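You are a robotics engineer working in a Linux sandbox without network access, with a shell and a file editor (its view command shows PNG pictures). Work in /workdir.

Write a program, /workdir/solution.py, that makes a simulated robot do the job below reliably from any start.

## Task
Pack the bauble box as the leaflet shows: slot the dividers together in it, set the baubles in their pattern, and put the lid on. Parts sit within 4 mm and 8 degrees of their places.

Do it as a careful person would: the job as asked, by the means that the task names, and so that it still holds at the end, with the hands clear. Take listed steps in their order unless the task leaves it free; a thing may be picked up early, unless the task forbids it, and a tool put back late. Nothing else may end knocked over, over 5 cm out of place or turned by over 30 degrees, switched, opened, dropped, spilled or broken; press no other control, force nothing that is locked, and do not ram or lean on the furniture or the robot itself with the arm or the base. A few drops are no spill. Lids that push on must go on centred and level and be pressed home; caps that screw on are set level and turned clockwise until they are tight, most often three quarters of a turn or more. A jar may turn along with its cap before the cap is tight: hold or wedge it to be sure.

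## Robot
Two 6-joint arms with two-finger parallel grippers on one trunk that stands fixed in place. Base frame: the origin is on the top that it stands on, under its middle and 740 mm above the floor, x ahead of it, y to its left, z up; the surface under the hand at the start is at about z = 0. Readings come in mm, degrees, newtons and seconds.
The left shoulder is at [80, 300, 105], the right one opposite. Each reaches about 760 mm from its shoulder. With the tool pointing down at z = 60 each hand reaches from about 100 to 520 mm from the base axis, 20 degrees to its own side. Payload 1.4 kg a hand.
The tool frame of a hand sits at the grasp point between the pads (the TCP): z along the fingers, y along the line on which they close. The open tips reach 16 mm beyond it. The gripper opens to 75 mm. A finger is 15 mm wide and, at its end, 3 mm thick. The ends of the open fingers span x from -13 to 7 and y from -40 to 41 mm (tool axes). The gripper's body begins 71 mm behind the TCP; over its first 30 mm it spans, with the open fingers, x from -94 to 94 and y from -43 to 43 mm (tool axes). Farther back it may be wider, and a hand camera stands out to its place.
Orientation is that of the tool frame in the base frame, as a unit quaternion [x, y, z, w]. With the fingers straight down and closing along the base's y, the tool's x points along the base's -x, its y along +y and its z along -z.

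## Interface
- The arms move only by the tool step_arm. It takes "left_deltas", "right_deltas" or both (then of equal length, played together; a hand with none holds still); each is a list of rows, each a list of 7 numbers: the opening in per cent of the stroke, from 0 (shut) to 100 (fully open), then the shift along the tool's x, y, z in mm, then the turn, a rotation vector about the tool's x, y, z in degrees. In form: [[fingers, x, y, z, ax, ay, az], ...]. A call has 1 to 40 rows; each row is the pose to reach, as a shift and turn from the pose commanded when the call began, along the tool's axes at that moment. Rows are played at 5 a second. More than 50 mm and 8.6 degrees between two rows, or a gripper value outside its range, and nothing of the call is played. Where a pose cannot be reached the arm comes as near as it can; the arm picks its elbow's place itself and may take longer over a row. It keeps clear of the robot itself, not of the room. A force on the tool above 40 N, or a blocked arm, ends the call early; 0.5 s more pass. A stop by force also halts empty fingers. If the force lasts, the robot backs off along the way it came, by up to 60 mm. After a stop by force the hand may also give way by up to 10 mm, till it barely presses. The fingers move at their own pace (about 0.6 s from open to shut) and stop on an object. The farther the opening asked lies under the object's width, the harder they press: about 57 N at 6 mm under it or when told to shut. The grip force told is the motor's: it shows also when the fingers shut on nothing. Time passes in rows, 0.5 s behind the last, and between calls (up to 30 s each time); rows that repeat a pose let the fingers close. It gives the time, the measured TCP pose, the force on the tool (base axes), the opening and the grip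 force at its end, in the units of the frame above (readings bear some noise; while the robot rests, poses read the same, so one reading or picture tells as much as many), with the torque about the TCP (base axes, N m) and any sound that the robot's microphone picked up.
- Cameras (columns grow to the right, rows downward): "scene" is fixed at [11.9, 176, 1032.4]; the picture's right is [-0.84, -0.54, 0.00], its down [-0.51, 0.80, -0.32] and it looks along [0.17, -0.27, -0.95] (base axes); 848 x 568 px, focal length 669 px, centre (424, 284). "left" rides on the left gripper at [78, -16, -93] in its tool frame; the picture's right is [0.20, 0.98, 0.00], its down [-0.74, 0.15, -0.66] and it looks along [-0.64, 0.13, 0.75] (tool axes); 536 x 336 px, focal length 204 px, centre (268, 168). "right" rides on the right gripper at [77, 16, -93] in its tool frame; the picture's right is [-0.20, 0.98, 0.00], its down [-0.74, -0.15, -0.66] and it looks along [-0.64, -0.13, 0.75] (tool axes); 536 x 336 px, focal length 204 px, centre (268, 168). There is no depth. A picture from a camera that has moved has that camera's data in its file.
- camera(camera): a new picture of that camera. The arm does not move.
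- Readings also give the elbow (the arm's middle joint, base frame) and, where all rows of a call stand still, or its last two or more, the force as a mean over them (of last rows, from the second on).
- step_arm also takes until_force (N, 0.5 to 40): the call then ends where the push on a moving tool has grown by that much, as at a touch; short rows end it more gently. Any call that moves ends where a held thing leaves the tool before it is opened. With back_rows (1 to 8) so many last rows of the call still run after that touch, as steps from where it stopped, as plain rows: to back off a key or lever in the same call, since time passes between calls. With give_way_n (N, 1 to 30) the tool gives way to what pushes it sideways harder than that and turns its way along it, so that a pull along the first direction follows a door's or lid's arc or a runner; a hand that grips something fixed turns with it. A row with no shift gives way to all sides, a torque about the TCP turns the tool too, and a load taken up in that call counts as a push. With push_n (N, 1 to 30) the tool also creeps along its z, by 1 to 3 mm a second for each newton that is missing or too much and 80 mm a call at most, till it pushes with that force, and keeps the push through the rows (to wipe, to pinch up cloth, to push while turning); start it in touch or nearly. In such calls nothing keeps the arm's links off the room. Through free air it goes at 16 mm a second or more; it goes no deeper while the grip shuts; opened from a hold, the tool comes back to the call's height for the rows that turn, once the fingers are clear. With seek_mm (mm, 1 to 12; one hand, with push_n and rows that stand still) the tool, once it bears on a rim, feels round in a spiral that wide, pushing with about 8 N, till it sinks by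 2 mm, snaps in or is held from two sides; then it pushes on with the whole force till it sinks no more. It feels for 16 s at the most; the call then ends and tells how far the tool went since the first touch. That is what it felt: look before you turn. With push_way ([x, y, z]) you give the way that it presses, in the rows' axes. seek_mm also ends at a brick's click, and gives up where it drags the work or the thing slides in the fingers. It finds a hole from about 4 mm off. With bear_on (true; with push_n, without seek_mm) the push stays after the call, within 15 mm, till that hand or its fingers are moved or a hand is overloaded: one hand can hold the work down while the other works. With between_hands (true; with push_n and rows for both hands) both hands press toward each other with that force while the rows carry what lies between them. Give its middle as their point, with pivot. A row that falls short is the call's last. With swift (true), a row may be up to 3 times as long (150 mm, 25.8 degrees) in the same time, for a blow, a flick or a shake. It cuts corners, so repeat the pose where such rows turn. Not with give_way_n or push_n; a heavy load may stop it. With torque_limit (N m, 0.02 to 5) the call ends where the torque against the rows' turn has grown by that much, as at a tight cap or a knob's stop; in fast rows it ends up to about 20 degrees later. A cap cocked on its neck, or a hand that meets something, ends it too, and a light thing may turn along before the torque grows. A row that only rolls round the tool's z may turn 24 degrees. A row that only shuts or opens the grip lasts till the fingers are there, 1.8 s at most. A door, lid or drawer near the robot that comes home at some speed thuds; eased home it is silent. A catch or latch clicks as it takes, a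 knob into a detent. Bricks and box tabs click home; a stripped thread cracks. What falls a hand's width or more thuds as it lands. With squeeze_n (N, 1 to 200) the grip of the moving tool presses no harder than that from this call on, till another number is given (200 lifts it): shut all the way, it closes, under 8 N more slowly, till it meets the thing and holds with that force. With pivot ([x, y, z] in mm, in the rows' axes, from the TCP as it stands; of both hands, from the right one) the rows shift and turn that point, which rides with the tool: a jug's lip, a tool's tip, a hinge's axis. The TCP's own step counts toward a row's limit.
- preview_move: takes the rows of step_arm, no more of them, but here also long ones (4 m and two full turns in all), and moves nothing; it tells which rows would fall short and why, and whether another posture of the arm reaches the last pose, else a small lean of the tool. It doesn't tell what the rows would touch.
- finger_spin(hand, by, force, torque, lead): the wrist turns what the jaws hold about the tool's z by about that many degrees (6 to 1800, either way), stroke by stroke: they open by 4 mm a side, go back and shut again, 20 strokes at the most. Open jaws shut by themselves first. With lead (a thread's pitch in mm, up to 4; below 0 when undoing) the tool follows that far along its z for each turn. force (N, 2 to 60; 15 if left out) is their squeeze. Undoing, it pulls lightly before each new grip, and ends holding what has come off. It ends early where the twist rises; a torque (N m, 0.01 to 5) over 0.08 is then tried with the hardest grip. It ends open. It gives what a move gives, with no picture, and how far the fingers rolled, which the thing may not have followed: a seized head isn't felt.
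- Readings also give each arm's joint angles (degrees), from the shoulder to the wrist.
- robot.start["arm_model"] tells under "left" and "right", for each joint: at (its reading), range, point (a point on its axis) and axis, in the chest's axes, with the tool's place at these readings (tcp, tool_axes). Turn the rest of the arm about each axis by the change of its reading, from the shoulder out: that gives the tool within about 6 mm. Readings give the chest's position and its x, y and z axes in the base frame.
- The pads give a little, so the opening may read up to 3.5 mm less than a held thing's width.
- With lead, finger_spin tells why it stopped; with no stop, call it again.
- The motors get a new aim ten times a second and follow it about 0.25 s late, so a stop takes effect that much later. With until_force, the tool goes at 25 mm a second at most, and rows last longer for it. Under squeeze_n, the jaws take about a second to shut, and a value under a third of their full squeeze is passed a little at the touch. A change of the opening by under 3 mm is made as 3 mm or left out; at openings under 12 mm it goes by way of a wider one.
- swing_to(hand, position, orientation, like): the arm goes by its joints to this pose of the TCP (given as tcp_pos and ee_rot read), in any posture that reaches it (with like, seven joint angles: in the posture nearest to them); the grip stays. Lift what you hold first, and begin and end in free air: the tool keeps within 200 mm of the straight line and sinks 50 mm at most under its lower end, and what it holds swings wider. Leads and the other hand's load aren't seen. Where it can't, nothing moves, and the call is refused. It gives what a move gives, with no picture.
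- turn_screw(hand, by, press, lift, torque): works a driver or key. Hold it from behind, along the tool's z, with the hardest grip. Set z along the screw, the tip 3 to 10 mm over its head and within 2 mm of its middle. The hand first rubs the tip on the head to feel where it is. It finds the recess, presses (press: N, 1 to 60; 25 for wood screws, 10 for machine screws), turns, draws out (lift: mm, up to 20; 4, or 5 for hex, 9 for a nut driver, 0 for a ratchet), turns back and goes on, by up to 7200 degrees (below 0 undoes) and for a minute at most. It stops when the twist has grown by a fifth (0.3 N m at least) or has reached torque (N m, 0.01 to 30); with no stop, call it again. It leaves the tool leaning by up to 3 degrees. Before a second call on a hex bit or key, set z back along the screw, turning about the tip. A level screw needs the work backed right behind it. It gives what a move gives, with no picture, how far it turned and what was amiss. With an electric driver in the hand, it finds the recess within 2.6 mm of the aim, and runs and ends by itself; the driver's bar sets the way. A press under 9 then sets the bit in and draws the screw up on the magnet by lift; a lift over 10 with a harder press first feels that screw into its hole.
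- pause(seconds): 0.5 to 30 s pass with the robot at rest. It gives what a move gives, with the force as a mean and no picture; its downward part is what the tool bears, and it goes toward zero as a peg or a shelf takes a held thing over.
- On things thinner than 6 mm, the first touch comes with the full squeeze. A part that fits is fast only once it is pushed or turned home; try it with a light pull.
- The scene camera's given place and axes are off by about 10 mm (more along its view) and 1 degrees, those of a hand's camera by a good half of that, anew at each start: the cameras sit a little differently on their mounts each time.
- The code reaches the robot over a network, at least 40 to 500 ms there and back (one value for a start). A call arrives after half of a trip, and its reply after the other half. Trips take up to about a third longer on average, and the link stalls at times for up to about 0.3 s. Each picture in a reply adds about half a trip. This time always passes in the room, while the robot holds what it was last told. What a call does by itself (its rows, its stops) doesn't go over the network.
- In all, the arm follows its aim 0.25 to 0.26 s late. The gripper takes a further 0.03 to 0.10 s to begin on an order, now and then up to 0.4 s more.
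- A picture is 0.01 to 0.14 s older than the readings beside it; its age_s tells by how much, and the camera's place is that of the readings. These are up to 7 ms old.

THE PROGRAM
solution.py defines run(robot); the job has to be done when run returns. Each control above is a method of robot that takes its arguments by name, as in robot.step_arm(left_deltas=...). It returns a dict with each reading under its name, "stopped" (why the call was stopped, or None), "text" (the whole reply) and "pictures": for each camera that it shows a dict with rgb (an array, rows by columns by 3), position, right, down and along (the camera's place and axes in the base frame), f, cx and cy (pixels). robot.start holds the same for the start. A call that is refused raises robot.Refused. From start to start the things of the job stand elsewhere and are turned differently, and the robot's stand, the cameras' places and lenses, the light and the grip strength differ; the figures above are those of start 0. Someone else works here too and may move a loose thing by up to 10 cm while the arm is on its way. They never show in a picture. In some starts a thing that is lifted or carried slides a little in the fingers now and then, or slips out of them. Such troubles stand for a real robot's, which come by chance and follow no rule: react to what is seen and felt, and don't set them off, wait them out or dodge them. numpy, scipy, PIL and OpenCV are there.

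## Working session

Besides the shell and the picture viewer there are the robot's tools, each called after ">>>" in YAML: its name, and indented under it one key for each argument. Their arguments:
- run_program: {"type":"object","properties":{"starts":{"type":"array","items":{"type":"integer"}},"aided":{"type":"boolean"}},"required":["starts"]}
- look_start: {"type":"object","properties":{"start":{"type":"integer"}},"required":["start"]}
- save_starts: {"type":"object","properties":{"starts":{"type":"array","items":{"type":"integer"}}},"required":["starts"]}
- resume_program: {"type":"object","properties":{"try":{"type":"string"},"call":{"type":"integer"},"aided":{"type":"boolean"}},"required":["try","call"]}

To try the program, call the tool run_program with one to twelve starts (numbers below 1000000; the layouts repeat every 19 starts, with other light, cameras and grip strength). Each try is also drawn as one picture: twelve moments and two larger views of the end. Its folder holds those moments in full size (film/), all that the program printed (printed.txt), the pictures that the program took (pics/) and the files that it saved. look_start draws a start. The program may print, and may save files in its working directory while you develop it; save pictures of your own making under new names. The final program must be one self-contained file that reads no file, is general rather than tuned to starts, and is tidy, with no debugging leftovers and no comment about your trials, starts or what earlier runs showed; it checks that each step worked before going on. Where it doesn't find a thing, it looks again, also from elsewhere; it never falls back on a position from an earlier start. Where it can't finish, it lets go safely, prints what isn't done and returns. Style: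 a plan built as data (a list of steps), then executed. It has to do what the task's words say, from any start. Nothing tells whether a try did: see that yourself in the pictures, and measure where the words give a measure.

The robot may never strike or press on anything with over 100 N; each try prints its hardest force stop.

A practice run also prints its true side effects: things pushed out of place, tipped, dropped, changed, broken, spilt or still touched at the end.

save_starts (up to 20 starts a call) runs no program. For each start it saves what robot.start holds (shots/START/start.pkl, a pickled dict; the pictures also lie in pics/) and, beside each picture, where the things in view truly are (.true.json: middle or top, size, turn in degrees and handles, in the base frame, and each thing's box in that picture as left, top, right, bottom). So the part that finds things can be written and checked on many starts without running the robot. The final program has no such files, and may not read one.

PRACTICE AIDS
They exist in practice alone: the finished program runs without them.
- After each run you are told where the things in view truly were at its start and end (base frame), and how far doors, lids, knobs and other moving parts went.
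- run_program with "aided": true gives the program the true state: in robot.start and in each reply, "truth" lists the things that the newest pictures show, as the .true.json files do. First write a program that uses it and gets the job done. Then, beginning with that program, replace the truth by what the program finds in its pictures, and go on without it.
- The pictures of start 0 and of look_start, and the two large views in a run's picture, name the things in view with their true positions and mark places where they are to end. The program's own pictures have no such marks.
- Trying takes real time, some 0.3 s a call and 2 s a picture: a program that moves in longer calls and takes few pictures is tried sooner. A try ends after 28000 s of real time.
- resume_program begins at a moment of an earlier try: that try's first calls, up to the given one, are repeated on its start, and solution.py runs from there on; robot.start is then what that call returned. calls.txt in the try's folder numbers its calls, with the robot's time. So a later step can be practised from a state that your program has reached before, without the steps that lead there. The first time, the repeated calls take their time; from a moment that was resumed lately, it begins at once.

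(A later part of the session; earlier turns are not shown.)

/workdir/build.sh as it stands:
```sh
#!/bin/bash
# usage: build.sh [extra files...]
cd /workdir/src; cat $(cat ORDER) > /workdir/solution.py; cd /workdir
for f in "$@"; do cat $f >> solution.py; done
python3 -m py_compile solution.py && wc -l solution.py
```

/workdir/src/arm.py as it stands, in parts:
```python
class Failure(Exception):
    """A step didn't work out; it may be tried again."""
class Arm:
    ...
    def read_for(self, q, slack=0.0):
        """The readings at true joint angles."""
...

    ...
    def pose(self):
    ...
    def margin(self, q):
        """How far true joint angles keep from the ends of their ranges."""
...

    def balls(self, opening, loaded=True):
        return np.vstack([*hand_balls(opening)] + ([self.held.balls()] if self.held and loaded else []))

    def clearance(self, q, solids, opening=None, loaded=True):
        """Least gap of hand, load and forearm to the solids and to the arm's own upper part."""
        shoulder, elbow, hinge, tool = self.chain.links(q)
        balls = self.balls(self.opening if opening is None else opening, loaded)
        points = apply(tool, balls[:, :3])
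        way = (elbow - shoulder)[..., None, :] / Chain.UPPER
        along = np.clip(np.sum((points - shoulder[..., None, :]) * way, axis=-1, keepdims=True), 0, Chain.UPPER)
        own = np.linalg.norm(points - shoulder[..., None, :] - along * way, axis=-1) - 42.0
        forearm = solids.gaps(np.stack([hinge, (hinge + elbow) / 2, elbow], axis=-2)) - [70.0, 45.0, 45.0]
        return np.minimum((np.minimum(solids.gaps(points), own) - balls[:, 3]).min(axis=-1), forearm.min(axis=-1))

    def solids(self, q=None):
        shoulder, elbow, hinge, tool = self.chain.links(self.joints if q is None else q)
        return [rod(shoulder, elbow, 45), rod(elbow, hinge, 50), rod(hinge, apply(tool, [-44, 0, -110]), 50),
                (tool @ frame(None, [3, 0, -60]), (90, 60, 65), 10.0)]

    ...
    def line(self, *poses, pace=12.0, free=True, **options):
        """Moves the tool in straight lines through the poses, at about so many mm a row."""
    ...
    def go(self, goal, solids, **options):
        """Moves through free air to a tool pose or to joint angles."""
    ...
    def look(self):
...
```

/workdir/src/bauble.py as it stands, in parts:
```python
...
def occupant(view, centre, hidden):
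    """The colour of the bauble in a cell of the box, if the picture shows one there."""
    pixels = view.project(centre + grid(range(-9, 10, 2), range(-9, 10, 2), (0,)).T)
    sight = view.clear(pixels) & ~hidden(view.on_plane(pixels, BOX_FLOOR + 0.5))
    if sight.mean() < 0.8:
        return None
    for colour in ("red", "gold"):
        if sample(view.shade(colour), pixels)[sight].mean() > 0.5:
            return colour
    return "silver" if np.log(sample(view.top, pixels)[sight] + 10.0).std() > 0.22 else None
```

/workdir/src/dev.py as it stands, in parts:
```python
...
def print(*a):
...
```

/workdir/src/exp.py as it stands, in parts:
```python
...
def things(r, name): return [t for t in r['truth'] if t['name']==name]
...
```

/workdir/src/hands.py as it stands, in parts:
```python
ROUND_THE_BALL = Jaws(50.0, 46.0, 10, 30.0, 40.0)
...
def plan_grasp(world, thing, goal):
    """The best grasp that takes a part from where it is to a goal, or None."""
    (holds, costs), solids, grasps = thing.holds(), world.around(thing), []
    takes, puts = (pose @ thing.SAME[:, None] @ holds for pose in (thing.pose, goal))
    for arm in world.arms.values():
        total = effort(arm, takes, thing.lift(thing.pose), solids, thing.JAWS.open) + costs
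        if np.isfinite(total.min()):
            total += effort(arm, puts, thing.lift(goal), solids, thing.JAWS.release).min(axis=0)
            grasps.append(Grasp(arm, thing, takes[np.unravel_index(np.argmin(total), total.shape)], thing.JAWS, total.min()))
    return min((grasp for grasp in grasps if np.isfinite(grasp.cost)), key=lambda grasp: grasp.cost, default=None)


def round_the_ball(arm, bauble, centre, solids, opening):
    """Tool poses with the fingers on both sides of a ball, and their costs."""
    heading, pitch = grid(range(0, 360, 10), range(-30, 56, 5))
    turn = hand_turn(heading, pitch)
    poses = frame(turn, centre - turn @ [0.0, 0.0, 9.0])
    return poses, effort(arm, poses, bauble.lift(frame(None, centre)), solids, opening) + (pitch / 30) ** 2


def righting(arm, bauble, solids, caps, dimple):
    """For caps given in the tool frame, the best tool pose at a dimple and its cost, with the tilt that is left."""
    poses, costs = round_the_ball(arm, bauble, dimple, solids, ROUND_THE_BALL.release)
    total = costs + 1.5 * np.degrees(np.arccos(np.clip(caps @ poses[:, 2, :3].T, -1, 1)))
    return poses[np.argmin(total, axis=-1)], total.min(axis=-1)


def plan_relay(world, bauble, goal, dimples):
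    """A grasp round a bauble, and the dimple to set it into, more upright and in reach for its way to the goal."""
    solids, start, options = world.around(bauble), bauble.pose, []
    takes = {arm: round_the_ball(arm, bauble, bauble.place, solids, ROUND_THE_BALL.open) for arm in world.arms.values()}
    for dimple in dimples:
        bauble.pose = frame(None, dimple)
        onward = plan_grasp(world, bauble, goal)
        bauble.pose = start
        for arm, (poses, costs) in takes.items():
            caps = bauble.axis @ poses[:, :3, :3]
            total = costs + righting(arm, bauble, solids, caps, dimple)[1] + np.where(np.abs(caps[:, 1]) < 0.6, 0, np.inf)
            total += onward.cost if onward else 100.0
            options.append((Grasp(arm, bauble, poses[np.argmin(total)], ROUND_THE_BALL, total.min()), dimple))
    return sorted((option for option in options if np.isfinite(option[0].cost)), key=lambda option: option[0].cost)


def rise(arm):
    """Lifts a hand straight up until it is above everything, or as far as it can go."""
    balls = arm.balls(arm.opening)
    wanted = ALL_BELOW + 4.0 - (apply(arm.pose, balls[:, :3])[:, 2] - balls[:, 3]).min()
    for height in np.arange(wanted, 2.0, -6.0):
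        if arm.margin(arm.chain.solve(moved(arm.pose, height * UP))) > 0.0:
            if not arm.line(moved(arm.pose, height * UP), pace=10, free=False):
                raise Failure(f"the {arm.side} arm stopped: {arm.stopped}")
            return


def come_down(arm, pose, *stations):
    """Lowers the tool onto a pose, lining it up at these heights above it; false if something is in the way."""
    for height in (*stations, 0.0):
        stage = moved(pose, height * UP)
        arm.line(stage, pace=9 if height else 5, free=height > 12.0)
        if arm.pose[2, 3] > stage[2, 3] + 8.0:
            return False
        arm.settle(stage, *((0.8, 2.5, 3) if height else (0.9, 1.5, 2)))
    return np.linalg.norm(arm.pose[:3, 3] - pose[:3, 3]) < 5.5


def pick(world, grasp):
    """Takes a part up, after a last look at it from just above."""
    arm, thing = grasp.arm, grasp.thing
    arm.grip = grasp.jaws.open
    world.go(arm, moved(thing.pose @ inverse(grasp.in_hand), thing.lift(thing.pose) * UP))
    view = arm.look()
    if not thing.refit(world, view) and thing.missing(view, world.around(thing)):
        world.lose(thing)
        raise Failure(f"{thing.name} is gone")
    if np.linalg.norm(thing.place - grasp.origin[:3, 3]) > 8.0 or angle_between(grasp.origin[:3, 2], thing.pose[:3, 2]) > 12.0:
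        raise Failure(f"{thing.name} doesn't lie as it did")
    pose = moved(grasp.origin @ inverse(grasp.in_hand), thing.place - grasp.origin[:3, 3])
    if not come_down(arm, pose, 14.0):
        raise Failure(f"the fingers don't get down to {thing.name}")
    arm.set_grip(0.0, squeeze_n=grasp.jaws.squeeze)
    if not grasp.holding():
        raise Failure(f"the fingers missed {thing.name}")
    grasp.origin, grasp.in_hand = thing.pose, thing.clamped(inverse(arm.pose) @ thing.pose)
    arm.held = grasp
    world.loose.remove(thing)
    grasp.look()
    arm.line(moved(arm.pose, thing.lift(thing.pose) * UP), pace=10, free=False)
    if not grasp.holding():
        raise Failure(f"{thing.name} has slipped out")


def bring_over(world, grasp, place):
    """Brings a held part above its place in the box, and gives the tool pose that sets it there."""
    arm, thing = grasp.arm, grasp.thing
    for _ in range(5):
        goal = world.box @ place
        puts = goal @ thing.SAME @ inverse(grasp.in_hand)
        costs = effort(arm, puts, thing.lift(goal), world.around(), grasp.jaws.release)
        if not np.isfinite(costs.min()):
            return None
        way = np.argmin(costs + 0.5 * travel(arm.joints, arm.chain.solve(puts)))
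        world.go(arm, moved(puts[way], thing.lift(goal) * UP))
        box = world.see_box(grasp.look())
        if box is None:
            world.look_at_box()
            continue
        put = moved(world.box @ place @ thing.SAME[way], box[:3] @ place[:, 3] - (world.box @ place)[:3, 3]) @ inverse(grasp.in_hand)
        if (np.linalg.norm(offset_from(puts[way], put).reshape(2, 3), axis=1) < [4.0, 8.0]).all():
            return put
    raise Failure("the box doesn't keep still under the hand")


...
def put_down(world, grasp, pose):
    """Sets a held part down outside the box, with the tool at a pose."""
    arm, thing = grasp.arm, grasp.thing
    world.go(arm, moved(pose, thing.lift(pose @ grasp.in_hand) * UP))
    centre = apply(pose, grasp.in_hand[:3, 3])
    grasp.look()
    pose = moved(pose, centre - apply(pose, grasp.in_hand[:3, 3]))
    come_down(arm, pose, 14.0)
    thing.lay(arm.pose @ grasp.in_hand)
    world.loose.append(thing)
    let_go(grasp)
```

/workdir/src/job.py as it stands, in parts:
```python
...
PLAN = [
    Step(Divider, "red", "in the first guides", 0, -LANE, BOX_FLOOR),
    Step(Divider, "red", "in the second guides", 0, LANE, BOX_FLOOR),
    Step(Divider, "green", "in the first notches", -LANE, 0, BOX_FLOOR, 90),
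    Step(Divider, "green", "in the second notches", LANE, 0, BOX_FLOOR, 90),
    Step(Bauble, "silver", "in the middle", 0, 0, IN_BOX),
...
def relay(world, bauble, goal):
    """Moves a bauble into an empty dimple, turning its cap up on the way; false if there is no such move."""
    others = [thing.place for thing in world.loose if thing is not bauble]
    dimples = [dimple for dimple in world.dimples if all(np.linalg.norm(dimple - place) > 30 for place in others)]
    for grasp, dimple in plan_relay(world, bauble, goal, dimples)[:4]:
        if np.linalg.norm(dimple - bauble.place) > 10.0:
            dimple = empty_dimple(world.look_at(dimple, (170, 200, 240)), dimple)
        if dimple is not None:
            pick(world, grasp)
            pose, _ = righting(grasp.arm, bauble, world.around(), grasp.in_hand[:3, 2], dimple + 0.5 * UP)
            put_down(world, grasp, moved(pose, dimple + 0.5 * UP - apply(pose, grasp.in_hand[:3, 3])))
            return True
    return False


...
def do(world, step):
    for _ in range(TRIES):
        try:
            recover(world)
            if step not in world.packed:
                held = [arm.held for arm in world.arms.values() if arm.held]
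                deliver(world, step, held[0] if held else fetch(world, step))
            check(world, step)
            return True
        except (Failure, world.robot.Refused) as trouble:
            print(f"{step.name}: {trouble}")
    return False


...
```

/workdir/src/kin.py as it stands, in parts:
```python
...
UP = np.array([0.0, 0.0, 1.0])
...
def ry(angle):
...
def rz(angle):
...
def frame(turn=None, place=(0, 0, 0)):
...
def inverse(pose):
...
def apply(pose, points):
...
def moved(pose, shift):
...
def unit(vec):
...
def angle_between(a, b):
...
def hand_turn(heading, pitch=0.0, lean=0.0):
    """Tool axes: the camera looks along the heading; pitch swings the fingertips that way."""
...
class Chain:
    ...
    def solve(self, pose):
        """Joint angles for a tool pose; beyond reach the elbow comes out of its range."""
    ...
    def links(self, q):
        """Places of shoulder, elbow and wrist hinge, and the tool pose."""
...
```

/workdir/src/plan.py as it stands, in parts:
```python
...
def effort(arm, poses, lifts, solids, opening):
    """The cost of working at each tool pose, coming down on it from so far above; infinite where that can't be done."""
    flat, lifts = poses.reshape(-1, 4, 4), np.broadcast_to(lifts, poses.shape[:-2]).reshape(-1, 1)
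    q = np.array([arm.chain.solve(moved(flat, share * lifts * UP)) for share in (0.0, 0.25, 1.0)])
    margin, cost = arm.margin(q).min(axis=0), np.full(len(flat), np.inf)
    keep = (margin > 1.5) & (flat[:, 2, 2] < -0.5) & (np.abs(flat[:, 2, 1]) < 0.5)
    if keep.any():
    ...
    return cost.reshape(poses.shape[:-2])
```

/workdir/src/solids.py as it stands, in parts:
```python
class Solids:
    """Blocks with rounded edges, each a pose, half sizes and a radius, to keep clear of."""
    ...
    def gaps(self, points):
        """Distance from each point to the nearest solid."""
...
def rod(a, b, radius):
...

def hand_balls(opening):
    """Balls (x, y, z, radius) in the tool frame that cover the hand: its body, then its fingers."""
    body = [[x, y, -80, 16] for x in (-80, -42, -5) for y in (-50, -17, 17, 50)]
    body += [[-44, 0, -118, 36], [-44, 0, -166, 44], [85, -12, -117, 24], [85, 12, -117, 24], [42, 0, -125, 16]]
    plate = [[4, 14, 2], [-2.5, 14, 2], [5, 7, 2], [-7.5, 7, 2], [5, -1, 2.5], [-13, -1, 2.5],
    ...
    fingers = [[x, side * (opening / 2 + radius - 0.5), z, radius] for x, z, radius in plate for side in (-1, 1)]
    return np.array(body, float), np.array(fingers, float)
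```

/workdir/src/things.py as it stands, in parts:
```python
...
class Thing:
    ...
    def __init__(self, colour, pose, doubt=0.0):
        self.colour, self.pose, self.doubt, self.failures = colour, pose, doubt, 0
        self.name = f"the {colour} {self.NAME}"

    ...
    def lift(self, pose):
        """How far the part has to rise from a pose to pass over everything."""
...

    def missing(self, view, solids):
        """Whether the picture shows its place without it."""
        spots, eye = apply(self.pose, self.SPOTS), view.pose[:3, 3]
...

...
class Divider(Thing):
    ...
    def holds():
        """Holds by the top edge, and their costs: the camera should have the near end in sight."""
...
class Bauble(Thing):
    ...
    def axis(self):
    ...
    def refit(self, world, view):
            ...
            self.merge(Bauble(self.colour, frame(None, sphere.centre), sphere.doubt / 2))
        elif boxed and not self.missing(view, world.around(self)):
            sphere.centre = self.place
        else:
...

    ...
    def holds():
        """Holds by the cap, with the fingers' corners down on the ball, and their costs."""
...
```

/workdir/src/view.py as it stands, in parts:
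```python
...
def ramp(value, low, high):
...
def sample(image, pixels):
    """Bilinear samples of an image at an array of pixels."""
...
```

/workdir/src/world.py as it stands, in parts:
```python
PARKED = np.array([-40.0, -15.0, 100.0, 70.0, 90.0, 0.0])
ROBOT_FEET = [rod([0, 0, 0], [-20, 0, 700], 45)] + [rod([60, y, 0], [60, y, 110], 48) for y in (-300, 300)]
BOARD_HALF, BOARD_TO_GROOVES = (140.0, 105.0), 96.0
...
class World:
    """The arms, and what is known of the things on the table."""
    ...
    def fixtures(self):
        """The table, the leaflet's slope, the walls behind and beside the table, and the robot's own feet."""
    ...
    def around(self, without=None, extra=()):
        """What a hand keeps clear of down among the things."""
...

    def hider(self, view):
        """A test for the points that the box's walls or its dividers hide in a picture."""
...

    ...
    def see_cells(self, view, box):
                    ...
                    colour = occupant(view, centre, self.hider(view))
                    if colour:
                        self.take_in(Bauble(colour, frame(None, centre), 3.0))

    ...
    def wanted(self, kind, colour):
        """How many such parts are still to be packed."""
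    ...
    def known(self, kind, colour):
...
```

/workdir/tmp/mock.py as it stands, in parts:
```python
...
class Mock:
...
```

```bash
cd /workdir && python3 - <<'EOF'
p='src/arm.py'; s=open(p).read()
old=s[s.index('    def clearance(self, q'):s.index('    def solids(self, q=None)')]
new='''    def clearance(self, q, solids, opening=None, loaded=True):
        """Least gap of hand, load and forearm to the solids and to the arm's own upper part."""
        _, elbow, hinge, tool = self.chain.links(q)
        balls = self.balls(self.opening if opening is None else opening, loaded)
        hand = (solids.gaps(apply(tool, balls[:, :3])) - balls[:, 3]).min(axis=-1)
        forearm = solids.gaps(np.stack([hinge, (hinge + elbow) / 2, elbow], axis=-2)) - [70.0, 45.0, 45.0]
        own = self.chain.from_upper_arm(q, balls, 0.0) - 30.0
        guarded = self.motors.from_upper_arm(self.read_for(q), self.GUARDED * [1, self.motors.sign, 1, 1], 75.0)
        return np.min([hand, forearm.min(axis=-1), own, guarded], axis=0)

'''
s=s.replace(old,new)
s=s.replace('''    BOWS =''','''    GUARDED = np.array([[41, 13, -145, 31], [-40, 0, -119, 56], [-9, -32, -85, 22], [-19, 22, -98, 36]], float)
    BOWS =''')
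open(p,'w').write(s)
p='src/kin.py'; s=open(p).read()
s=s.rstrip('\n')+'''

    def from_upper_arm(self, q, balls, ahead):
        """Least gap of balls (x, y, z, radius) in the tool frame to a line so far ahead of the upper arm's axis."""
        shoulder, _, _, tool = self.links(q)
        upper = frame(self.stand[:3, :3] @ rz(self.sign * q[..., 0]) @ ry(q[..., 1]), shoulder)
        x, y, z = np.moveaxis(apply(inverse(upper) @ tool, balls[:, :3]), -1, 0)
        return (np.sqrt((x - ahead) ** 2 + y ** 2 + (z - np.clip(z, 10.0, self.UPPER)) ** 2) - balls[:, 3]).min(axis=-1)
'''
open(p,'w').write(s)
p='src/world.py'; s=open(p).read()
s=s.replace('''[rod([60, y, 0], [60, y, 110], 48) for y in (-300, 300)]''','''[rod([60, y, 0], [60, y, 70], 45) for y in (-300, 300)]
ROBOT_FEET += [rod([60, y - 80, 0], [60, y + 80, 0], 50) for y in (-300, 300)]''')
open(p,'w').write(s)
EOF
cd tmp && python3 t47.py | head -30 && python3 t45.py | head -30
```

```text
136 h-150 | p-40 X c-36 | p-25 X c-29 | p-10 X c-31 | p5 X c-36 
136 h-130 | p-40 98mm c-39 | p-25 94mm c-23 | p-10 87mm c-28 | p5 78mm c-33 
136 h-110 | p-40 64mm c-28 | p-25 65mm c-15 | p-10 65mm c-23 | p5 68mm c-29 | p20 66mm c-34 
136 h -90 | p-40 32mm c-9 | p-25 46mm c-2 | p-10 61mm c-15 | p5 69mm c-24 | p20 75mm c-29 
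136 h -70 | p-40 X c-0 | p-25 15mm c-8 | p-10 17mm c-7 | p5 55mm c-19 | p20 69mm c-25 
136 h -50 | p-40 r1 c-0 | p-25 ok c-15 | p-10 10mm c-28 | p5 16mm c-24 | p20 45mm c-21 
136 h -30 | p-40 r1 c3 | p-25 19mm c-15 | p-10 40mm c-37 | p5 56mm c-47 | p20 73mm c-32 
136 h -10 | p-40 r1 c1 | p-25 30mm c-16 | p-10 57mm c-37 | p5 83mm c-41 | p20 X c-22 
136 h  10 | p-40 X c-4 | p-25 30mm c-18 | p-10 53mm c-20 | p5 76mm c-17 | p20 100mm c-22 
136 h  30 | p-40 X c-8 | p-25 29mm c-10 | p-10 38mm c-10 | p5 50mm c-21 | p20 65mm c-26 
136 h  50 | p-40 17mm c-8 | p-25 39mm c-13 | p-10 56mm c-19 | p5 67mm c-26 | p20 75mm c-31 
136 h  70 | p-40 55mm c-10 | p-25 61mm c-19 | p-10 63mm c-26 | p5 66mm c-31 | p20 69mm c-35 
136 h  90 | p-40 78mm c-22 | p-25 74mm c-23 | p-10 75mm c-28 | p5 74mm c-35 
136 h 110 | p-40 X c-44 | p-25 X c-38 | p-10 97mm c-32 | p5 85mm c-37 
150 h-150 | p-40 X c-49 | p-25 X c-49 | p-10 X c-48 
150 h-130 | p-40 X c-41 | p-25 X c-33 | p-10 97mm c-31 | p5 79mm c-36 
150 h-110 | p-40 73mm c-29 | p-25 72mm c-22 | p-10 69mm c-26 | p5 65mm c-32 
150 h -90 | p-40 46mm c-4 | p-25 53mm c-14 | p-10 55mm c-21 | p5 58mm c-27 | p20 57mm c-31 
150 h -70 | p-40 ok c1 | p-25 27mm c0 | p-10 47mm c-13 | p5 59mm c-21 | p20 66mm c-27 
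150 h -50 | p-40 r1 c5 | p-25 ok c-0 | p-10 ok c-4 | p5 39mm c-16 | p20 56mm c-23 
150 h -30 | p-40 r1 c4 | p-25 ok c-9 | p-10 ok c-20 | p5 4mm c-17 | p20 35mm c-19 
150 h -10 | p-40 r1 c7 | p-25 9mm c-11 | p-10 36mm c-33 | p5 59mm c-49 | p20 83mm c-26 
150 h  10 | p-40 r1 c7 | p-25 22mm c-11 | p-10 50mm c-33 | p5 78mm c-49 | p20 X c-26 
150 h  30 | p-40 r1 c1 | p-25 24mm c-14 | p-10 47mm c-20 | p5 67mm c-17 | p20 84mm c-19 
150 h  50 | p-40 X c-3 | p-25 22mm c-9 | p-10 28mm c-8 | p5 42mm c-16 | p20 60mm c-23 
150 h  70 | p-40 8mm c-5 | p-25 25mm c-10 | p-10 46mm c-13 | p5 56mm c-21 | p20 66mm c-27 
150 h  90 | p-40 46mm c-9 | p-25 53mm c-14 | p-10 54mm c-21 | p5 57mm c-27 | p20 56mm c-31 
150 h 110 | p-40 71mm c-29 | p-25 70mm c-22 | p-10 69mm c-26 | p5 66mm c-32 
{'every row is in reach', "right hand would fall short: row N (row N: the arm would meet the robot's body; short by N mm and N degrees; no clear posture reaches the last pose from here)", "right hand would fall short: row N (row N: the arm would meet the robot's body; short by N mm and N degrees; no clear posture reaches the last pose from here; it does with the tool turned by [-N, N, N] degrees about the base axes)", "right hand would fall short: row N, N (row N: the arm would meet the robot's body; short by N mm and N degrees; no clear posture reaches the last pose from here)", 'right hand would fall short: row N, N (row N: joint N at its end (N is at the shoulder); short by N mm and N degrees; no clear posture reaches the last pose from here; it does with the tool turned by [-N, N, N] degrees about the base axes)', "right hand would fall short: row N (row N: the arm would meet the robot's body; short by N mm and N degrees; no clear posture reaches the last pose from here; it does with the tool turned by [N,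 N, -N] degrees about the base axes)", 'right hand would fall short: row N (row N: joint N at its end (N is at the shoulder); short by N mm and N degrees; another posture of the arm reaches the last pose)', "right hand would fall short: row N (row N: the arm would meet the robot's body; short by N mm and N degrees; no clear posture reaches the last pose from here; it does with the tool turned by [-N, N, -N] degrees about the base axes)", 'right hand would fall short: row N, N (row N: joint N at its end (N is at the shoulder); short by N mm and N degrees; no clear posture reaches the last pose from here)', "right hand would fall short: row N (row N: the arm would meet the robot's body; short by N mm and N degrees; no clear posture reaches the last pose from here; it does with the tool turned by [N, N, N] degrees about the base axes)"}
[ 136.71 -334.01   18.45]
left 0
right 0
0 ('silver bauble', (171.0, -332.0, 21.0), 0) 116
0 ('gold bauble', (131.0, -252.0, 21.0), 0) 86
5 ('silver bauble', (135.0, -336.0, 17.0), 119) 83
9 ('silver bauble', (132.0, -198.0, 21.0), 0) 125
11 ('silver bauble', (142.0, -327.0, 21.0), 0) 86
12 ('silver bauble', (136.0, -201.0, 17.0), 119) 125
17 ('gold bauble', (146.0, -232.0, 21.0), 0) 110
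```

```bash
cd /workdir && python3 - <<'EOF'
p='src/arm.py'; s=open(p).read()
s=s.replace('''    def balls(self, opening, loaded=True):
        return np.vstack([*hand_balls(opening)] +''','''    def above(self, pose, height):
        """A tool pose raised by a height. Near the arm's foot, fingers that point back are drawn out and straightened."""
        near = np.linalg.norm((pose[..., :3, 3] - self.chain.base)[..., :2], axis=-1) < 150.0
        out = height * near * np.maximum(pose[..., 2, 0], 0.0) / np.maximum(-pose[..., 2, 2], 0.5)
        shift = np.multiply.outer(height, UP) - out[..., None] * unit(pose[..., :3, 2] * [1, 1, 0])
        return frame(pose[..., :3, :3] @ ry(KK * out), pose[..., :3, 3] + shift)

    def balls(self, opening, loaded=True):
        return np.vstack([hand_balls(opening, self.motors.sign)] +''')
open(p,'w').write(s)
p='src/solids.py'; s=open(p).read()
s=s.replace("def hand_balls(opening):","def hand_balls(opening, sign):").replace("[85, -12, -117, 24], [85, 12, -117, 24], [42, 0, -125, 16]]","[82, 18 * sign, -119, 28], [42, 8 * sign, -125, 18]]").replace("return np.array(body, float), np.array(fingers, float)","return np.array(body + fingers, float)")
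open(p,'w').write(s)
p='src/plan.py'; s=open(p).read()
s=s.replace("np.broadcast_to(lifts, poses.shape[:-2]).reshape(-1, 1)","np.broadcast_to(lifts, poses.shape[:-2]).ravel()").replace("moved(flat, share * lifts * UP)","arm.above(flat, share * lifts)")
open(p,'w').write(s)
EOF
cd tmp && cat > t54.py <<'EOF'
from mock import *
import lib
r=Mock(5); W=World(r,PLAN); a=W.arms['right']; S=Solids(W.fixtures())
for k in (0,0.2,0.35,0.5):
  lib.KK=k; print('k',k)
  for h,p in ((-25,-40),(-45,-35),(-55,-30),(-45,-45)):
    turn=hand_turn(h,p); pose=frame(turn,[136,-334,18]-turn@[0,0,9.])
    q=a.chain.solve(a.above(np.array([pose]*5),np.array([0,14,30,50,68.])))
    print(h,p,a.clearance(q,S,50).round(),a.margin(q).round(),a.above(pose,68.)[:3,2])
EOF
python3 t54.py
```

```text
k 0
-25 -40 [ 5. 12. 19. 27. 32.] [16. 12.  7.  1. -4.] [-0.58  0.27 -0.77]
-45 -35 [ 3. 12. 18. 26. 32.] [18. 14.  9.  4. -1.] [-0.41  0.41 -0.82]
-55 -30 [ 1. 11. 17. 24. 30.] [20. 16. 12.  7.  2.] [-0.29  0.41 -0.87]
-45 -45 [ 1. 15. 27. 34. 38.] [14. 10.  5. -1. -7.] [-0.5   0.5  -0.71]
k 0.2
-25 -40 [ 5. 13. 21. 28. 31.] [16. 11.  5. -3. -9.] [-0.71  0.33 -0.62]
-45 -35 [ 3. 13. 20. 27. 32.] [18. 13.  8.  1. -5.] [-0.5   0.5  -0.71]
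-55 -30 [ 1. 11. 18. 25. 30.] [20. 16. 11.  4. -1.] [-0.35  0.5  -0.79]
-45 -45 [ 1. 11. 23. 33. 34.] [ 14.   9.   2.  -6. -13.] [-0.6   0.6  -0.52]
k 0.35
-25 -40 [ 5. 14. 23. 29. 30.] [ 16.  10.   3.  -6. -13.] [-0.78  0.37 -0.5 ]
-45 -35 [ 3. 14. 21. 28. 31.] [18. 13.  7. -1. -8.] [-0.55  0.55 -0.62]
-55 -30 [ 1. 11. 19. 26. 30.] [20. 15. 10.  3. -3.] [-0.4   0.57 -0.72]
-45 -45 [ 1.  8. 16. 24. 31.] [ 14.   8.   0.  -9. -18.] [-0.66  0.66 -0.36]
k 0.5
-25 -40 [ 5. 14. 21. 28. 11.] [ 16.   9.   1.  -8. -17.] [-0.84  0.39 -0.37]
-45 -35 [ 3. 14. 22. 28. 30.] [ 18.  12.   5.  -3. -11.] [-0.6   0.6  -0.52]
-55 -30 [ 1. 11. 20. 26. 30.] [20. 15.  9.  1. -6.] [-0.44  0.62 -0.65]
-45 -45 [ 1.  5.  9. 11. 13.] [ 14.   7.  -2. -13. -22.] [-0.69  0.69 -0.19]
```

```bash
cd /workdir && python3 - <<'EOF'
def sub(p,*pairs):
    s=open(p).read()
    for a,b in zip(pairs[::2],pairs[1::2]):
        assert s.count(a)==1,(p,a,s.count(a))
        s=s.replace(a,b)
    open(p,'w').write(s)
open('tmp/ed.py','w').write('''def sub(p,*pairs):
    p='/workdir/src/'+p; s=open(p).read()
    for a,b in zip(pairs[::2],pairs[1::2]):
        assert s.count(a)==1,(p,a,s.count(a))
        s=s.replace(a,b)
    open(p,'w').write(s)
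''')
sub('src/arm.py','ry(KK * out)','ry(-0.3 * out)')
sub('src/hands.py',
'range(-30, 56, 5))','range(-45, 56, 5))',
'''        total = effort(arm, takes, thing.lift(thing.pose), solids, thing.JAWS.open) + costs
''','''        total = effort(arm, takes, thing.lift(thing.pose), solids, thing.JAWS.open) + costs + thing.shunned(takes)
''',
'''            total = costs + righting(arm, bauble, solids, caps, dimple)[1] + np.where(np.abs(caps[:, 1]) < 0.6, 0, np.inf)
            total += onward.cost if onward else 100.0
''','''            total = costs + righting(arm, bauble, solids, caps, dimple)[1] + 300.0 * ramp(np.abs(caps[:, 1]), 0.55, 1.0)
            total += bauble.shunned(poses) + (onward.cost if onward else 100.0)
''',
'''arm.chain.solve(moved(arm.pose, height * UP))) > 0.0:
            if not arm.line(moved(arm.pose, height * UP), pace=10, free=False):''','''arm.chain.solve(arm.above(arm.pose, height))) > 0.0:
            if not arm.line(arm.above(arm.pose, height), pace=10, free=False):''',
'''        stage = moved(pose, height * UP)
        arm.line(stage, pace=9''','''        stage = arm.above(pose, height)
        arm.line(stage, pace=9''',
'''    world.go(arm, moved(thing.pose @ inverse(grasp.in_hand), thing.lift(thing.pose) * UP))
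''','''    world.go(arm, arm.above(thing.pose @ inverse(grasp.in_hand), thing.lift(thing.pose)))
''',
'''    if not come_down(arm, pose, 14.0):
        raise Failure(f"the fingers don't get down''','''    thing.tried.append(pose)
    if not come_down(arm, pose, 14.0):
        raise Failure(f"the fingers don't get down''',
'''    world.loose.remove(thing)
    grasp.look()
    arm.line(moved(arm.pose, thing.lift(thing.pose) * UP), pace=10, free=False)''','''    world.loose.remove(thing)
    thing.tried.pop()
    grasp.look()
    arm.line(arm.above(arm.pose, thing.lift(thing.pose)), pace=10, free=False)''',
'''    world.go(arm, moved(pose, thing.lift(pose @ grasp.in_hand) * UP))''','''    world.go(arm, arm.above(pose, thing.lift(pose @ grasp.in_hand)))''')
sub('src/things.py',
'''self.colour, self.pose, self.doubt, self.failures = colour, pose, doubt, 0
''','''self.colour, self.pose, self.doubt, self.failures, self.tried = colour, pose, doubt, 0, []
''',
'''    def missing(self, view, solids):
        """Whether the picture shows its place without it."""''','''    def shunned(self, poses):
        """A cost for tool poses that are turned much like those with which it couldn't be taken."""
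        return sum(40.0 * ramp(np.sum(poses[..., :3, :3] * old[:3, :3], axis=(-1, -2)), 2.85, 3.0) for old in self.tried)

    def missing(self, view, solids):
        """Whether the picture shows its place without it."""''',
'''        elif boxed and not self.missing(view, world.around(self)):''','''        elif boxed and occupant(view, self.place, world.hider(view)) == self.colour:''')
sub('src/bauble.py',
'''    return "silver" if np.log(sample(view.top, pixels)[sight] + 10.0).std() > 0.22 else None''',
'''    steep = angle_between(view.pose[:3, 3] - centre, UP) < 22.0
    return "silver" if steep and np.log(sample(view.top, pixels)[sight] + 10.0).std() > 0.22 else None''')
sub('src/world.py',
'''                    if colour:
''','''                    if colour and len(self.known(Bauble, colour)) < self.wanted(Bauble, colour):
''')
sub('src/job.py',
'''            print(f"{step.name}: {trouble}")
''','''            print(f"{step.name}: {trouble}")
''')
EOF
cd tmp; (python3 t44.py "range(0,19,2)" > a.txt 2>&1 &) ; python3 t44.py "range(1,19,2)" > b.txt 2>&1; sleep 10; cat a.txt b.txt | cut -c1-200
```

```text
0 [ 242. -104.] rL6 rL4 gR5 gR5 sR4 gR0 gL4 gR1 gR0 rR0 rR0 rR0 rR0 pL3 t 426 pics 70 cpu 6
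2 [325. 198.] rL3 rL5 gL7 gL9 sL0 gL0 gL0 gL0 gL1 ~rL53 ~rR6 rL0 rL0 rL0 rL0 pL0 t 478 pics 80 cpu 9
4 [340. 195.] rL3 rL6 gL9 gR10 sL0 gL0 gL0 gL0 gL2 ~rR53 ~rR7 rL0 rL1 rL1 rL1 pL0 t 498 pics 81 cpu 10
6 [308. 183.] rL3 rL6 gL6 gL8 sL0 gL0 gL0 gL0 ~gR48 ~gR5 gL0 rL0 rL0 rL0 rL0 pL0 t 473 pics 80 cpu 9
8 [350. 145.] rL3 rL3 gL9 gR12 sL0 gL0 gL0 gL0 gR1 rL0 rL1 rL0 rR1 pL0 t 449 pics 70 cpu 5
10 [291. 159.] rL2 rL2 gR7 gR7 sL0 gL0 gL0 gR1 ? ~rR17 rL0 rR0 rL1 ~rR72 ~rR6 rL0 pL0 t 523 pics 82 cpu 16
12 [272. 119.] rL2 rL3 gR6 gR5 ~sR58 ~sR4 sR0 gL0 gL0 gL0 ~gR13 gL0 rL0 rL0 rR0 rR0 pL0 t 559 pics 87 cpu 12
14 [326. 212.] rL3 rL5 gL8 gL11 sL0 gL0 gL0 gL2 gL0 rL1 rL1 rL1 rL0 pL1 t 421 pics 70 cpu 5
16 [270. 130.] rL3 rL3 gL7 gL8 sL0 gL0 gR0 gR4 ? rL0 rL0 rR0 rL1 pL0 t 403 pics 65 cpu 6
18 [321. 178.] rL3 rL3 gL6 gL9 sL0 ~gL6 gL0 gL0 gL0 gL1 rL1 rL0 rL1 ~rR56 ~rL4 rL0 pL1 t 509 pics 87 cpu 15
1 [302. 149.] rL3 rL3 gL9 gR12 sL0 gR0 gL0 gR2 gL0 rR0 rL0 rL0 rR0 pL1 t 463 pics 70 cpu 5
3 [392.  55.] rL3 rL3 gR7 gR6 sL0 gR0 gR1 gL0 ? rL1 rR1 ~rR72 ~rR6 rR0 ? pL2 t 459 pics 71 cpu 9
5 [352.  47.] rL3 rL4 gR6 gR9 ~sR57 ~sR5 sR0 gR0 gL1 gR0 gR0 rR1 rR0 rR0 rR1 pL1 t 504 pics 80 cpu 8
7 [317. 126.] rL2 rL3 gR7 gR8 sL1 gL0 gL0 gL0 gR0 rL1 ~rR5 rL0 rR0 ~rR13 rR0 pL0 t 516 pics 82 cpu 11
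9 [277. 138.] rL3 rL4 gR6 gR8 sL0 gL0 gR0 gL0 ~gR79 ~gR4 gL0 rL0 rL0 rR1 rR2 pL1 t 520 pics 80 cpu 8
11 [261.  35.] rL3 rL3 gR5 gR6 sL15 gR0 gR0 gL0 gR0 ~rR73 ~rR5 rR0 rR0 rR0 ~rR56 ~rR5 rR0 pL1 t 563 pics 92 cpu 18
13 [341. 234.] rL3 rL6 gL8 gL11 sL0 gL0 gL0 gL0 gL1 rL0 rL1 rL0 rL0 pL1 t 416 pics 70 cpu 5
15 [369. 133.] rL3 rL3 gL12 gR10 sL0 gL0 gL0 gL0 gR2 rL1 rL0 ~rR89 ~rR11 rL0 ~rR56 ~rL6 rL1 pL0 t 571 pics 90 cpu 16
17 [271. 139.] rL2 rL4 gR5 gR7 sL0 ~gL125 ~gR17 gL0 gL0 gL0 gL1 ~rL89 ~rR9 rL0 rL0 rR0 ~rR89 ~rR7 rL0 pL0 t 650 pics 101 cpu 17
```

```bash
cd /workdir/tmp && python3 - <<'EOF'
from ed import sub
sub('world.py','''    def hider(self, view):''','''    def beside(self, arm, without=None):
        """The same, with the other arm parked."""
        return self.around(without, arm.fellow.solids(PARKED))

    def hider(self, view):''')
sub('hands.py',
'''    (holds, costs), solids, grasps = thing.holds(), world.around(thing), []
''','''    (holds, costs), grasps = thing.holds(), []
''',
'''    for arm in world.arms.values():
        total = effort(''','''    for arm in world.arms.values():
        solids = world.beside(arm, thing)
        total = effort(''',
'''def round_the_ball(arm, bauble, centre, solids, opening):''','''def round_the_ball(world, arm, bauble, centre, opening):''',
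'''    return poses, effort(arm, poses, bauble.lift(frame(None, centre)), solids, opening) + (pitch / 30) ** 2''',
'''    return poses, effort(arm, poses, bauble.lift(frame(None, centre)), world.beside(arm, bauble), opening) + (pitch / 30) ** 2''',
'''def righting(arm, bauble, solids, caps, dimple):''','''def righting(world, arm, bauble, caps, dimple):''',
'''round_the_ball(arm, bauble, dimple, solids, ROUND_THE_BALL.release)''','''round_the_ball(world, arm, bauble, dimple, ROUND_THE_BALL.release)''',
'''    solids, start, options = world.around(bauble), bauble.pose, []''','''    start, options = bauble.pose, []''',
'''round_the_ball(arm, bauble, bauble.place, solids, ROUND_THE_BALL.open)''','''round_the_ball(world, arm, bauble, bauble.place, ROUND_THE_BALL.open)''',
'''righting(arm, bauble, solids, caps, dimple)[1]''','''righting(world, arm, bauble, caps, dimple)[1]''',
'''thing.lift(goal), world.around(), grasp''','''thing.lift(goal), world.beside(arm), grasp''')
sub('job.py','righting(grasp.arm, bauble, world.around(), grasp','righting(world, grasp.arm, bauble, grasp')
EOF
python3 t44.py "[0,5,11,17,9,12]" | cut -c1-200; cd ..; ./build.sh src/dev.py
```

```text
0 [ 242. -104.] rL6 rL4 gR5 gR5 sR4 gR0 gL9 gR1 gR0 rR0 rR0 rR0 rR0 pL3 t 427 pics 70 cpu 4
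5 [352.  47.] rL3 rL4 gR6 gR9 ~sR53 ~sR5 sR0 gR0 gL1 gR0 gR0 rR1 rR0 rR0 rR1 pL1 t 503 pics 80 cpu 5
11 [261.  35.] rL3 rL3 gR5 gR6 ~sR4 sR0 gR0 gR0 gL0 gR0 ~rR52 ~rR5 rR0 rR0 rR0 ~rR93 ~rR7 rR0 pL1 t 585 pics 97 cpu 11
17 [271. 139.] rL2 rL4 gR5 gR7 sL0 ~gR54 ~gL6 gL0 gL0 gL0 gL3 ~rL122 ~rR8 rL0 rL0 rR0 ~rR45 ~rL5 rR0 pL0 t 631 pics 103 cpu 15
9 [277. 138.] rL3 rL4 gR6 gR8 sL1 gL0 gR0 gL0 ~gR62 ~gL5 gL0 rL0 rL0 rR1 rR2 pL1 t 517 pics 80 cpu 7
12 [272. 119.] rL2 rL3 gR6 gR5 ~sR61 ~sR6 sR0 gL0 gL0 gL0 ~gR96 ~gR11 gR0 rL0 rL0 rR0 rR0 pL0 t 577 pics 92 cpu 8
2252 solution.py
```

>>> run_program:
  starts: [0,5]
  aided: true

```text
start 0: the program ran to its end; ended at 1028 s after 512 calls; force stops 0; side effects: baubles lid is still touched; picture: runs/016_start0/film.png
truly, at the start (base frame, mm): bauble box middle [242.0, -104.0, 27.0], turned 54.0 degrees; red divider middle [421.0, 176.0, 26.0], turned -87.0 degrees; red divider middle [469.0, 178.0, 26.0], turned -87.0 degrees; green divider middle [419.0, -330.0, 26.0], turned -91.0 degrees; green divider middle [467.0, -331.0, 26.0], turned -91.0 degrees; silver bauble middle [171.0, -332.0, 21.0], turned 88.0 degrees; gold bauble middle [131.0, -252.0, 21.0], turned -92.0 degrees; gold bauble middle [182.0, -399.0, 21.0], turned -113.0 degrees; gold bauble middle [360.0, -393.0, 33.0], turned -91.0 degrees; gold bauble middle [301.0, -264.0, 33.0], turned -91.0 degrees; red bauble middle [299.0, -328.0, 33.0], turned -91.0 degrees; red bauble middle [363.0, -265.0, 33.0], turned -91.0 degrees; red bauble middle [298.0, -392.0, 33.0], turned -91.0 degrees; red bauble middle [361.0, -329.0, 33.0], turned -91.0 degrees; window lid middle [267.0, 188.0, 37.0], turned -67.0 degrees; parts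 board middle [347.0, -329.0, 8.0], turned -91.0 degrees
truly, at the end (base frame, mm): bauble box middle [239.0, -102.0, 27.0], turned 54.0 degrees; red divider middle [257.0, -115.0, 24.0], turned -126.0 degrees; red divider middle [220.0, -88.0, 24.0], turned -126.0 degrees; green divider middle [225.0, -120.0, 24.0], turned -36.0 degrees; green divider middle [252.0, -83.0, 24.0], turned -37.0 degrees; silver bauble middle [239.0, -100.0, 25.0], turned 175.0 degrees; gold bauble middle [202.0, -74.0, 25.0], turned -49.0 degrees; gold bauble middle [211.0, -139.0, 25.0], turned -9.0 degrees; gold bauble middle [277.0, -130.0, 25.0], turned -66.0 degrees; gold bauble middle [267.0, -64.0, 25.0], turned -60.0 degrees; red bauble middle [173.0, -112.0, 25.0], turned -30.0 degrees; red bauble middle [228.0, -37.0, 25.0], turned -48.0 degrees; red bauble middle [304.0, -90.0, 25.0], turned -28.0 degrees; red bauble middle [250.0, -167.0, 25.0], turned -58.0 degrees; window lid middle [249.0, 467.0, 195.0], turned -22.0 degrees; parts board middle [347.0, -329.0, 8.0], turned -91.0 degrees
gold bauble at the fourth side: the fingers missed the gold bauble
pink lid on the box: the box doesn't keep still under the hand
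pink lid on the box: the box doesn't keep still under the hand
pink lid on the box: the box doesn't keep still under the hand
pink lid on the box: the box doesn't keep still under the hand
pink lid on the box: the box doesn't keep still under the hand
pink lid on the box: the box doesn't keep still under the hand
pink lid on the box: the box doesn't keep still under the hand
pink lid on the box: the box doesn't keep still under the hand
not done: ['pink lid on the box']
end t 1027.4 pics 164

start 5: the program ran to its end; ended at 279 s after 157 calls; force stops 0; side effects: none; picture: runs/016_start5/film.png
truly, at the start (base frame, mm): bauble box middle [352.0, 47.0, 27.0], turned 83.0 degrees; red divider middle [416.0, 294.0, 26.0], turned -91.0 degrees; red divider middle [464.0, 293.0, 26.0], turned -91.0 degrees; green divider middle [412.0, -220.0, 26.0], turned -90.0 degrees; green divider middle [460.0, -220.0, 26.0], turned -90.0 degrees; silver bauble middle [135.0, -336.0, 17.0], turned -61.0 degrees; gold bauble middle [164.0, -188.0, 21.0], turned 59.0 degrees; gold bauble middle [230.0, -220.0, 33.0], turned -90.0 degrees; gold bauble middle [354.0, -284.0, 33.0], turned -90.0 degrees; gold bauble middle [292.0, -156.0, 33.0], turned -90.0 degrees; red bauble middle [292.0, -220.0, 33.0], turned -90.0 degrees; red bauble middle [354.0, -156.0, 33.0], turned -90.0 degrees; red bauble middle [292.0, -284.0, 33.0], turned -90.0 degrees; red bauble middle [354.0, -220.0, 33.0], turned -90.0 degrees; window lid middle [267.0, 263.0, 37.0], turned 86.0 degrees; parts board middle [344.0, 296.0, 8.0], turned -91.0 degrees
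truly, at the end (base frame, mm): bauble box middle [350.0, 49.0, 27.0], turned 83.0 degrees; red divider middle [373.0, 46.0, 24.0], turned 83.0 degrees; red divider middle [328.0, 51.0, 24.0], turned -97.0 degrees; green divider middle [347.0, 25.0, 24.0], turned 173.0 degrees; green divider middle [353.0, 71.0, 24.0], turned 173.0 degrees; silver bauble middle [135.0, -336.0, 17.0], turned -61.0 degrees; gold bauble middle [164.0, -188.0, 21.0], turned 59.0 degrees; gold bauble middle [230.0, -220.0, 33.0], turned -90.0 degrees; gold bauble middle [354.0, -284.0, 33.0], turned -90.0 degrees; gold bauble middle [292.0, -156.0, 33.0], turned -90.0 degrees; red bauble middle [292.0, -220.0, 33.0], turned -90.0 degrees; red bauble middle [354.0, -156.0, 33.0], turned -90.0 degrees; red bauble middle [292.0, -284.0, 33.0], turned -90.0 degrees; red bauble middle [354.0, -220.0, 33.0], turned -90.0 degrees; window lid middle [267.0, 263.0, 37.0], turned 86.0 degrees; parts board middle [344.0, 296.0, 8.0], turned -91.0 degrees
silver bauble in the middle: it found no way there; nothing moved
silver bauble in the middle: it found no way there; nothing moved
silver bauble in the middle: it found no way there; nothing moved
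silver bauble in the middle: it found no way there; nothing moved
silver bauble in the middle: it found no way there; nothing moved
silver bauble in the middle: it found no way there; nothing moved
silver bauble in the middle: it found no way there; nothing moved
silver bauble in the middle: it found no way there; nothing moved
not done: ['silver bauble in the middle', 'gold bauble at the first side', 'gold bauble at the second side', 'gold bauble at the third side', 'gold bauble at the fourth side', 'red bauble in the first corner', 'red bauble in the second corner', 'red bauble in the third corner', 'red bauble in the fourth corner', 'pink lid on the box']
end t 279.1 pics 34
```

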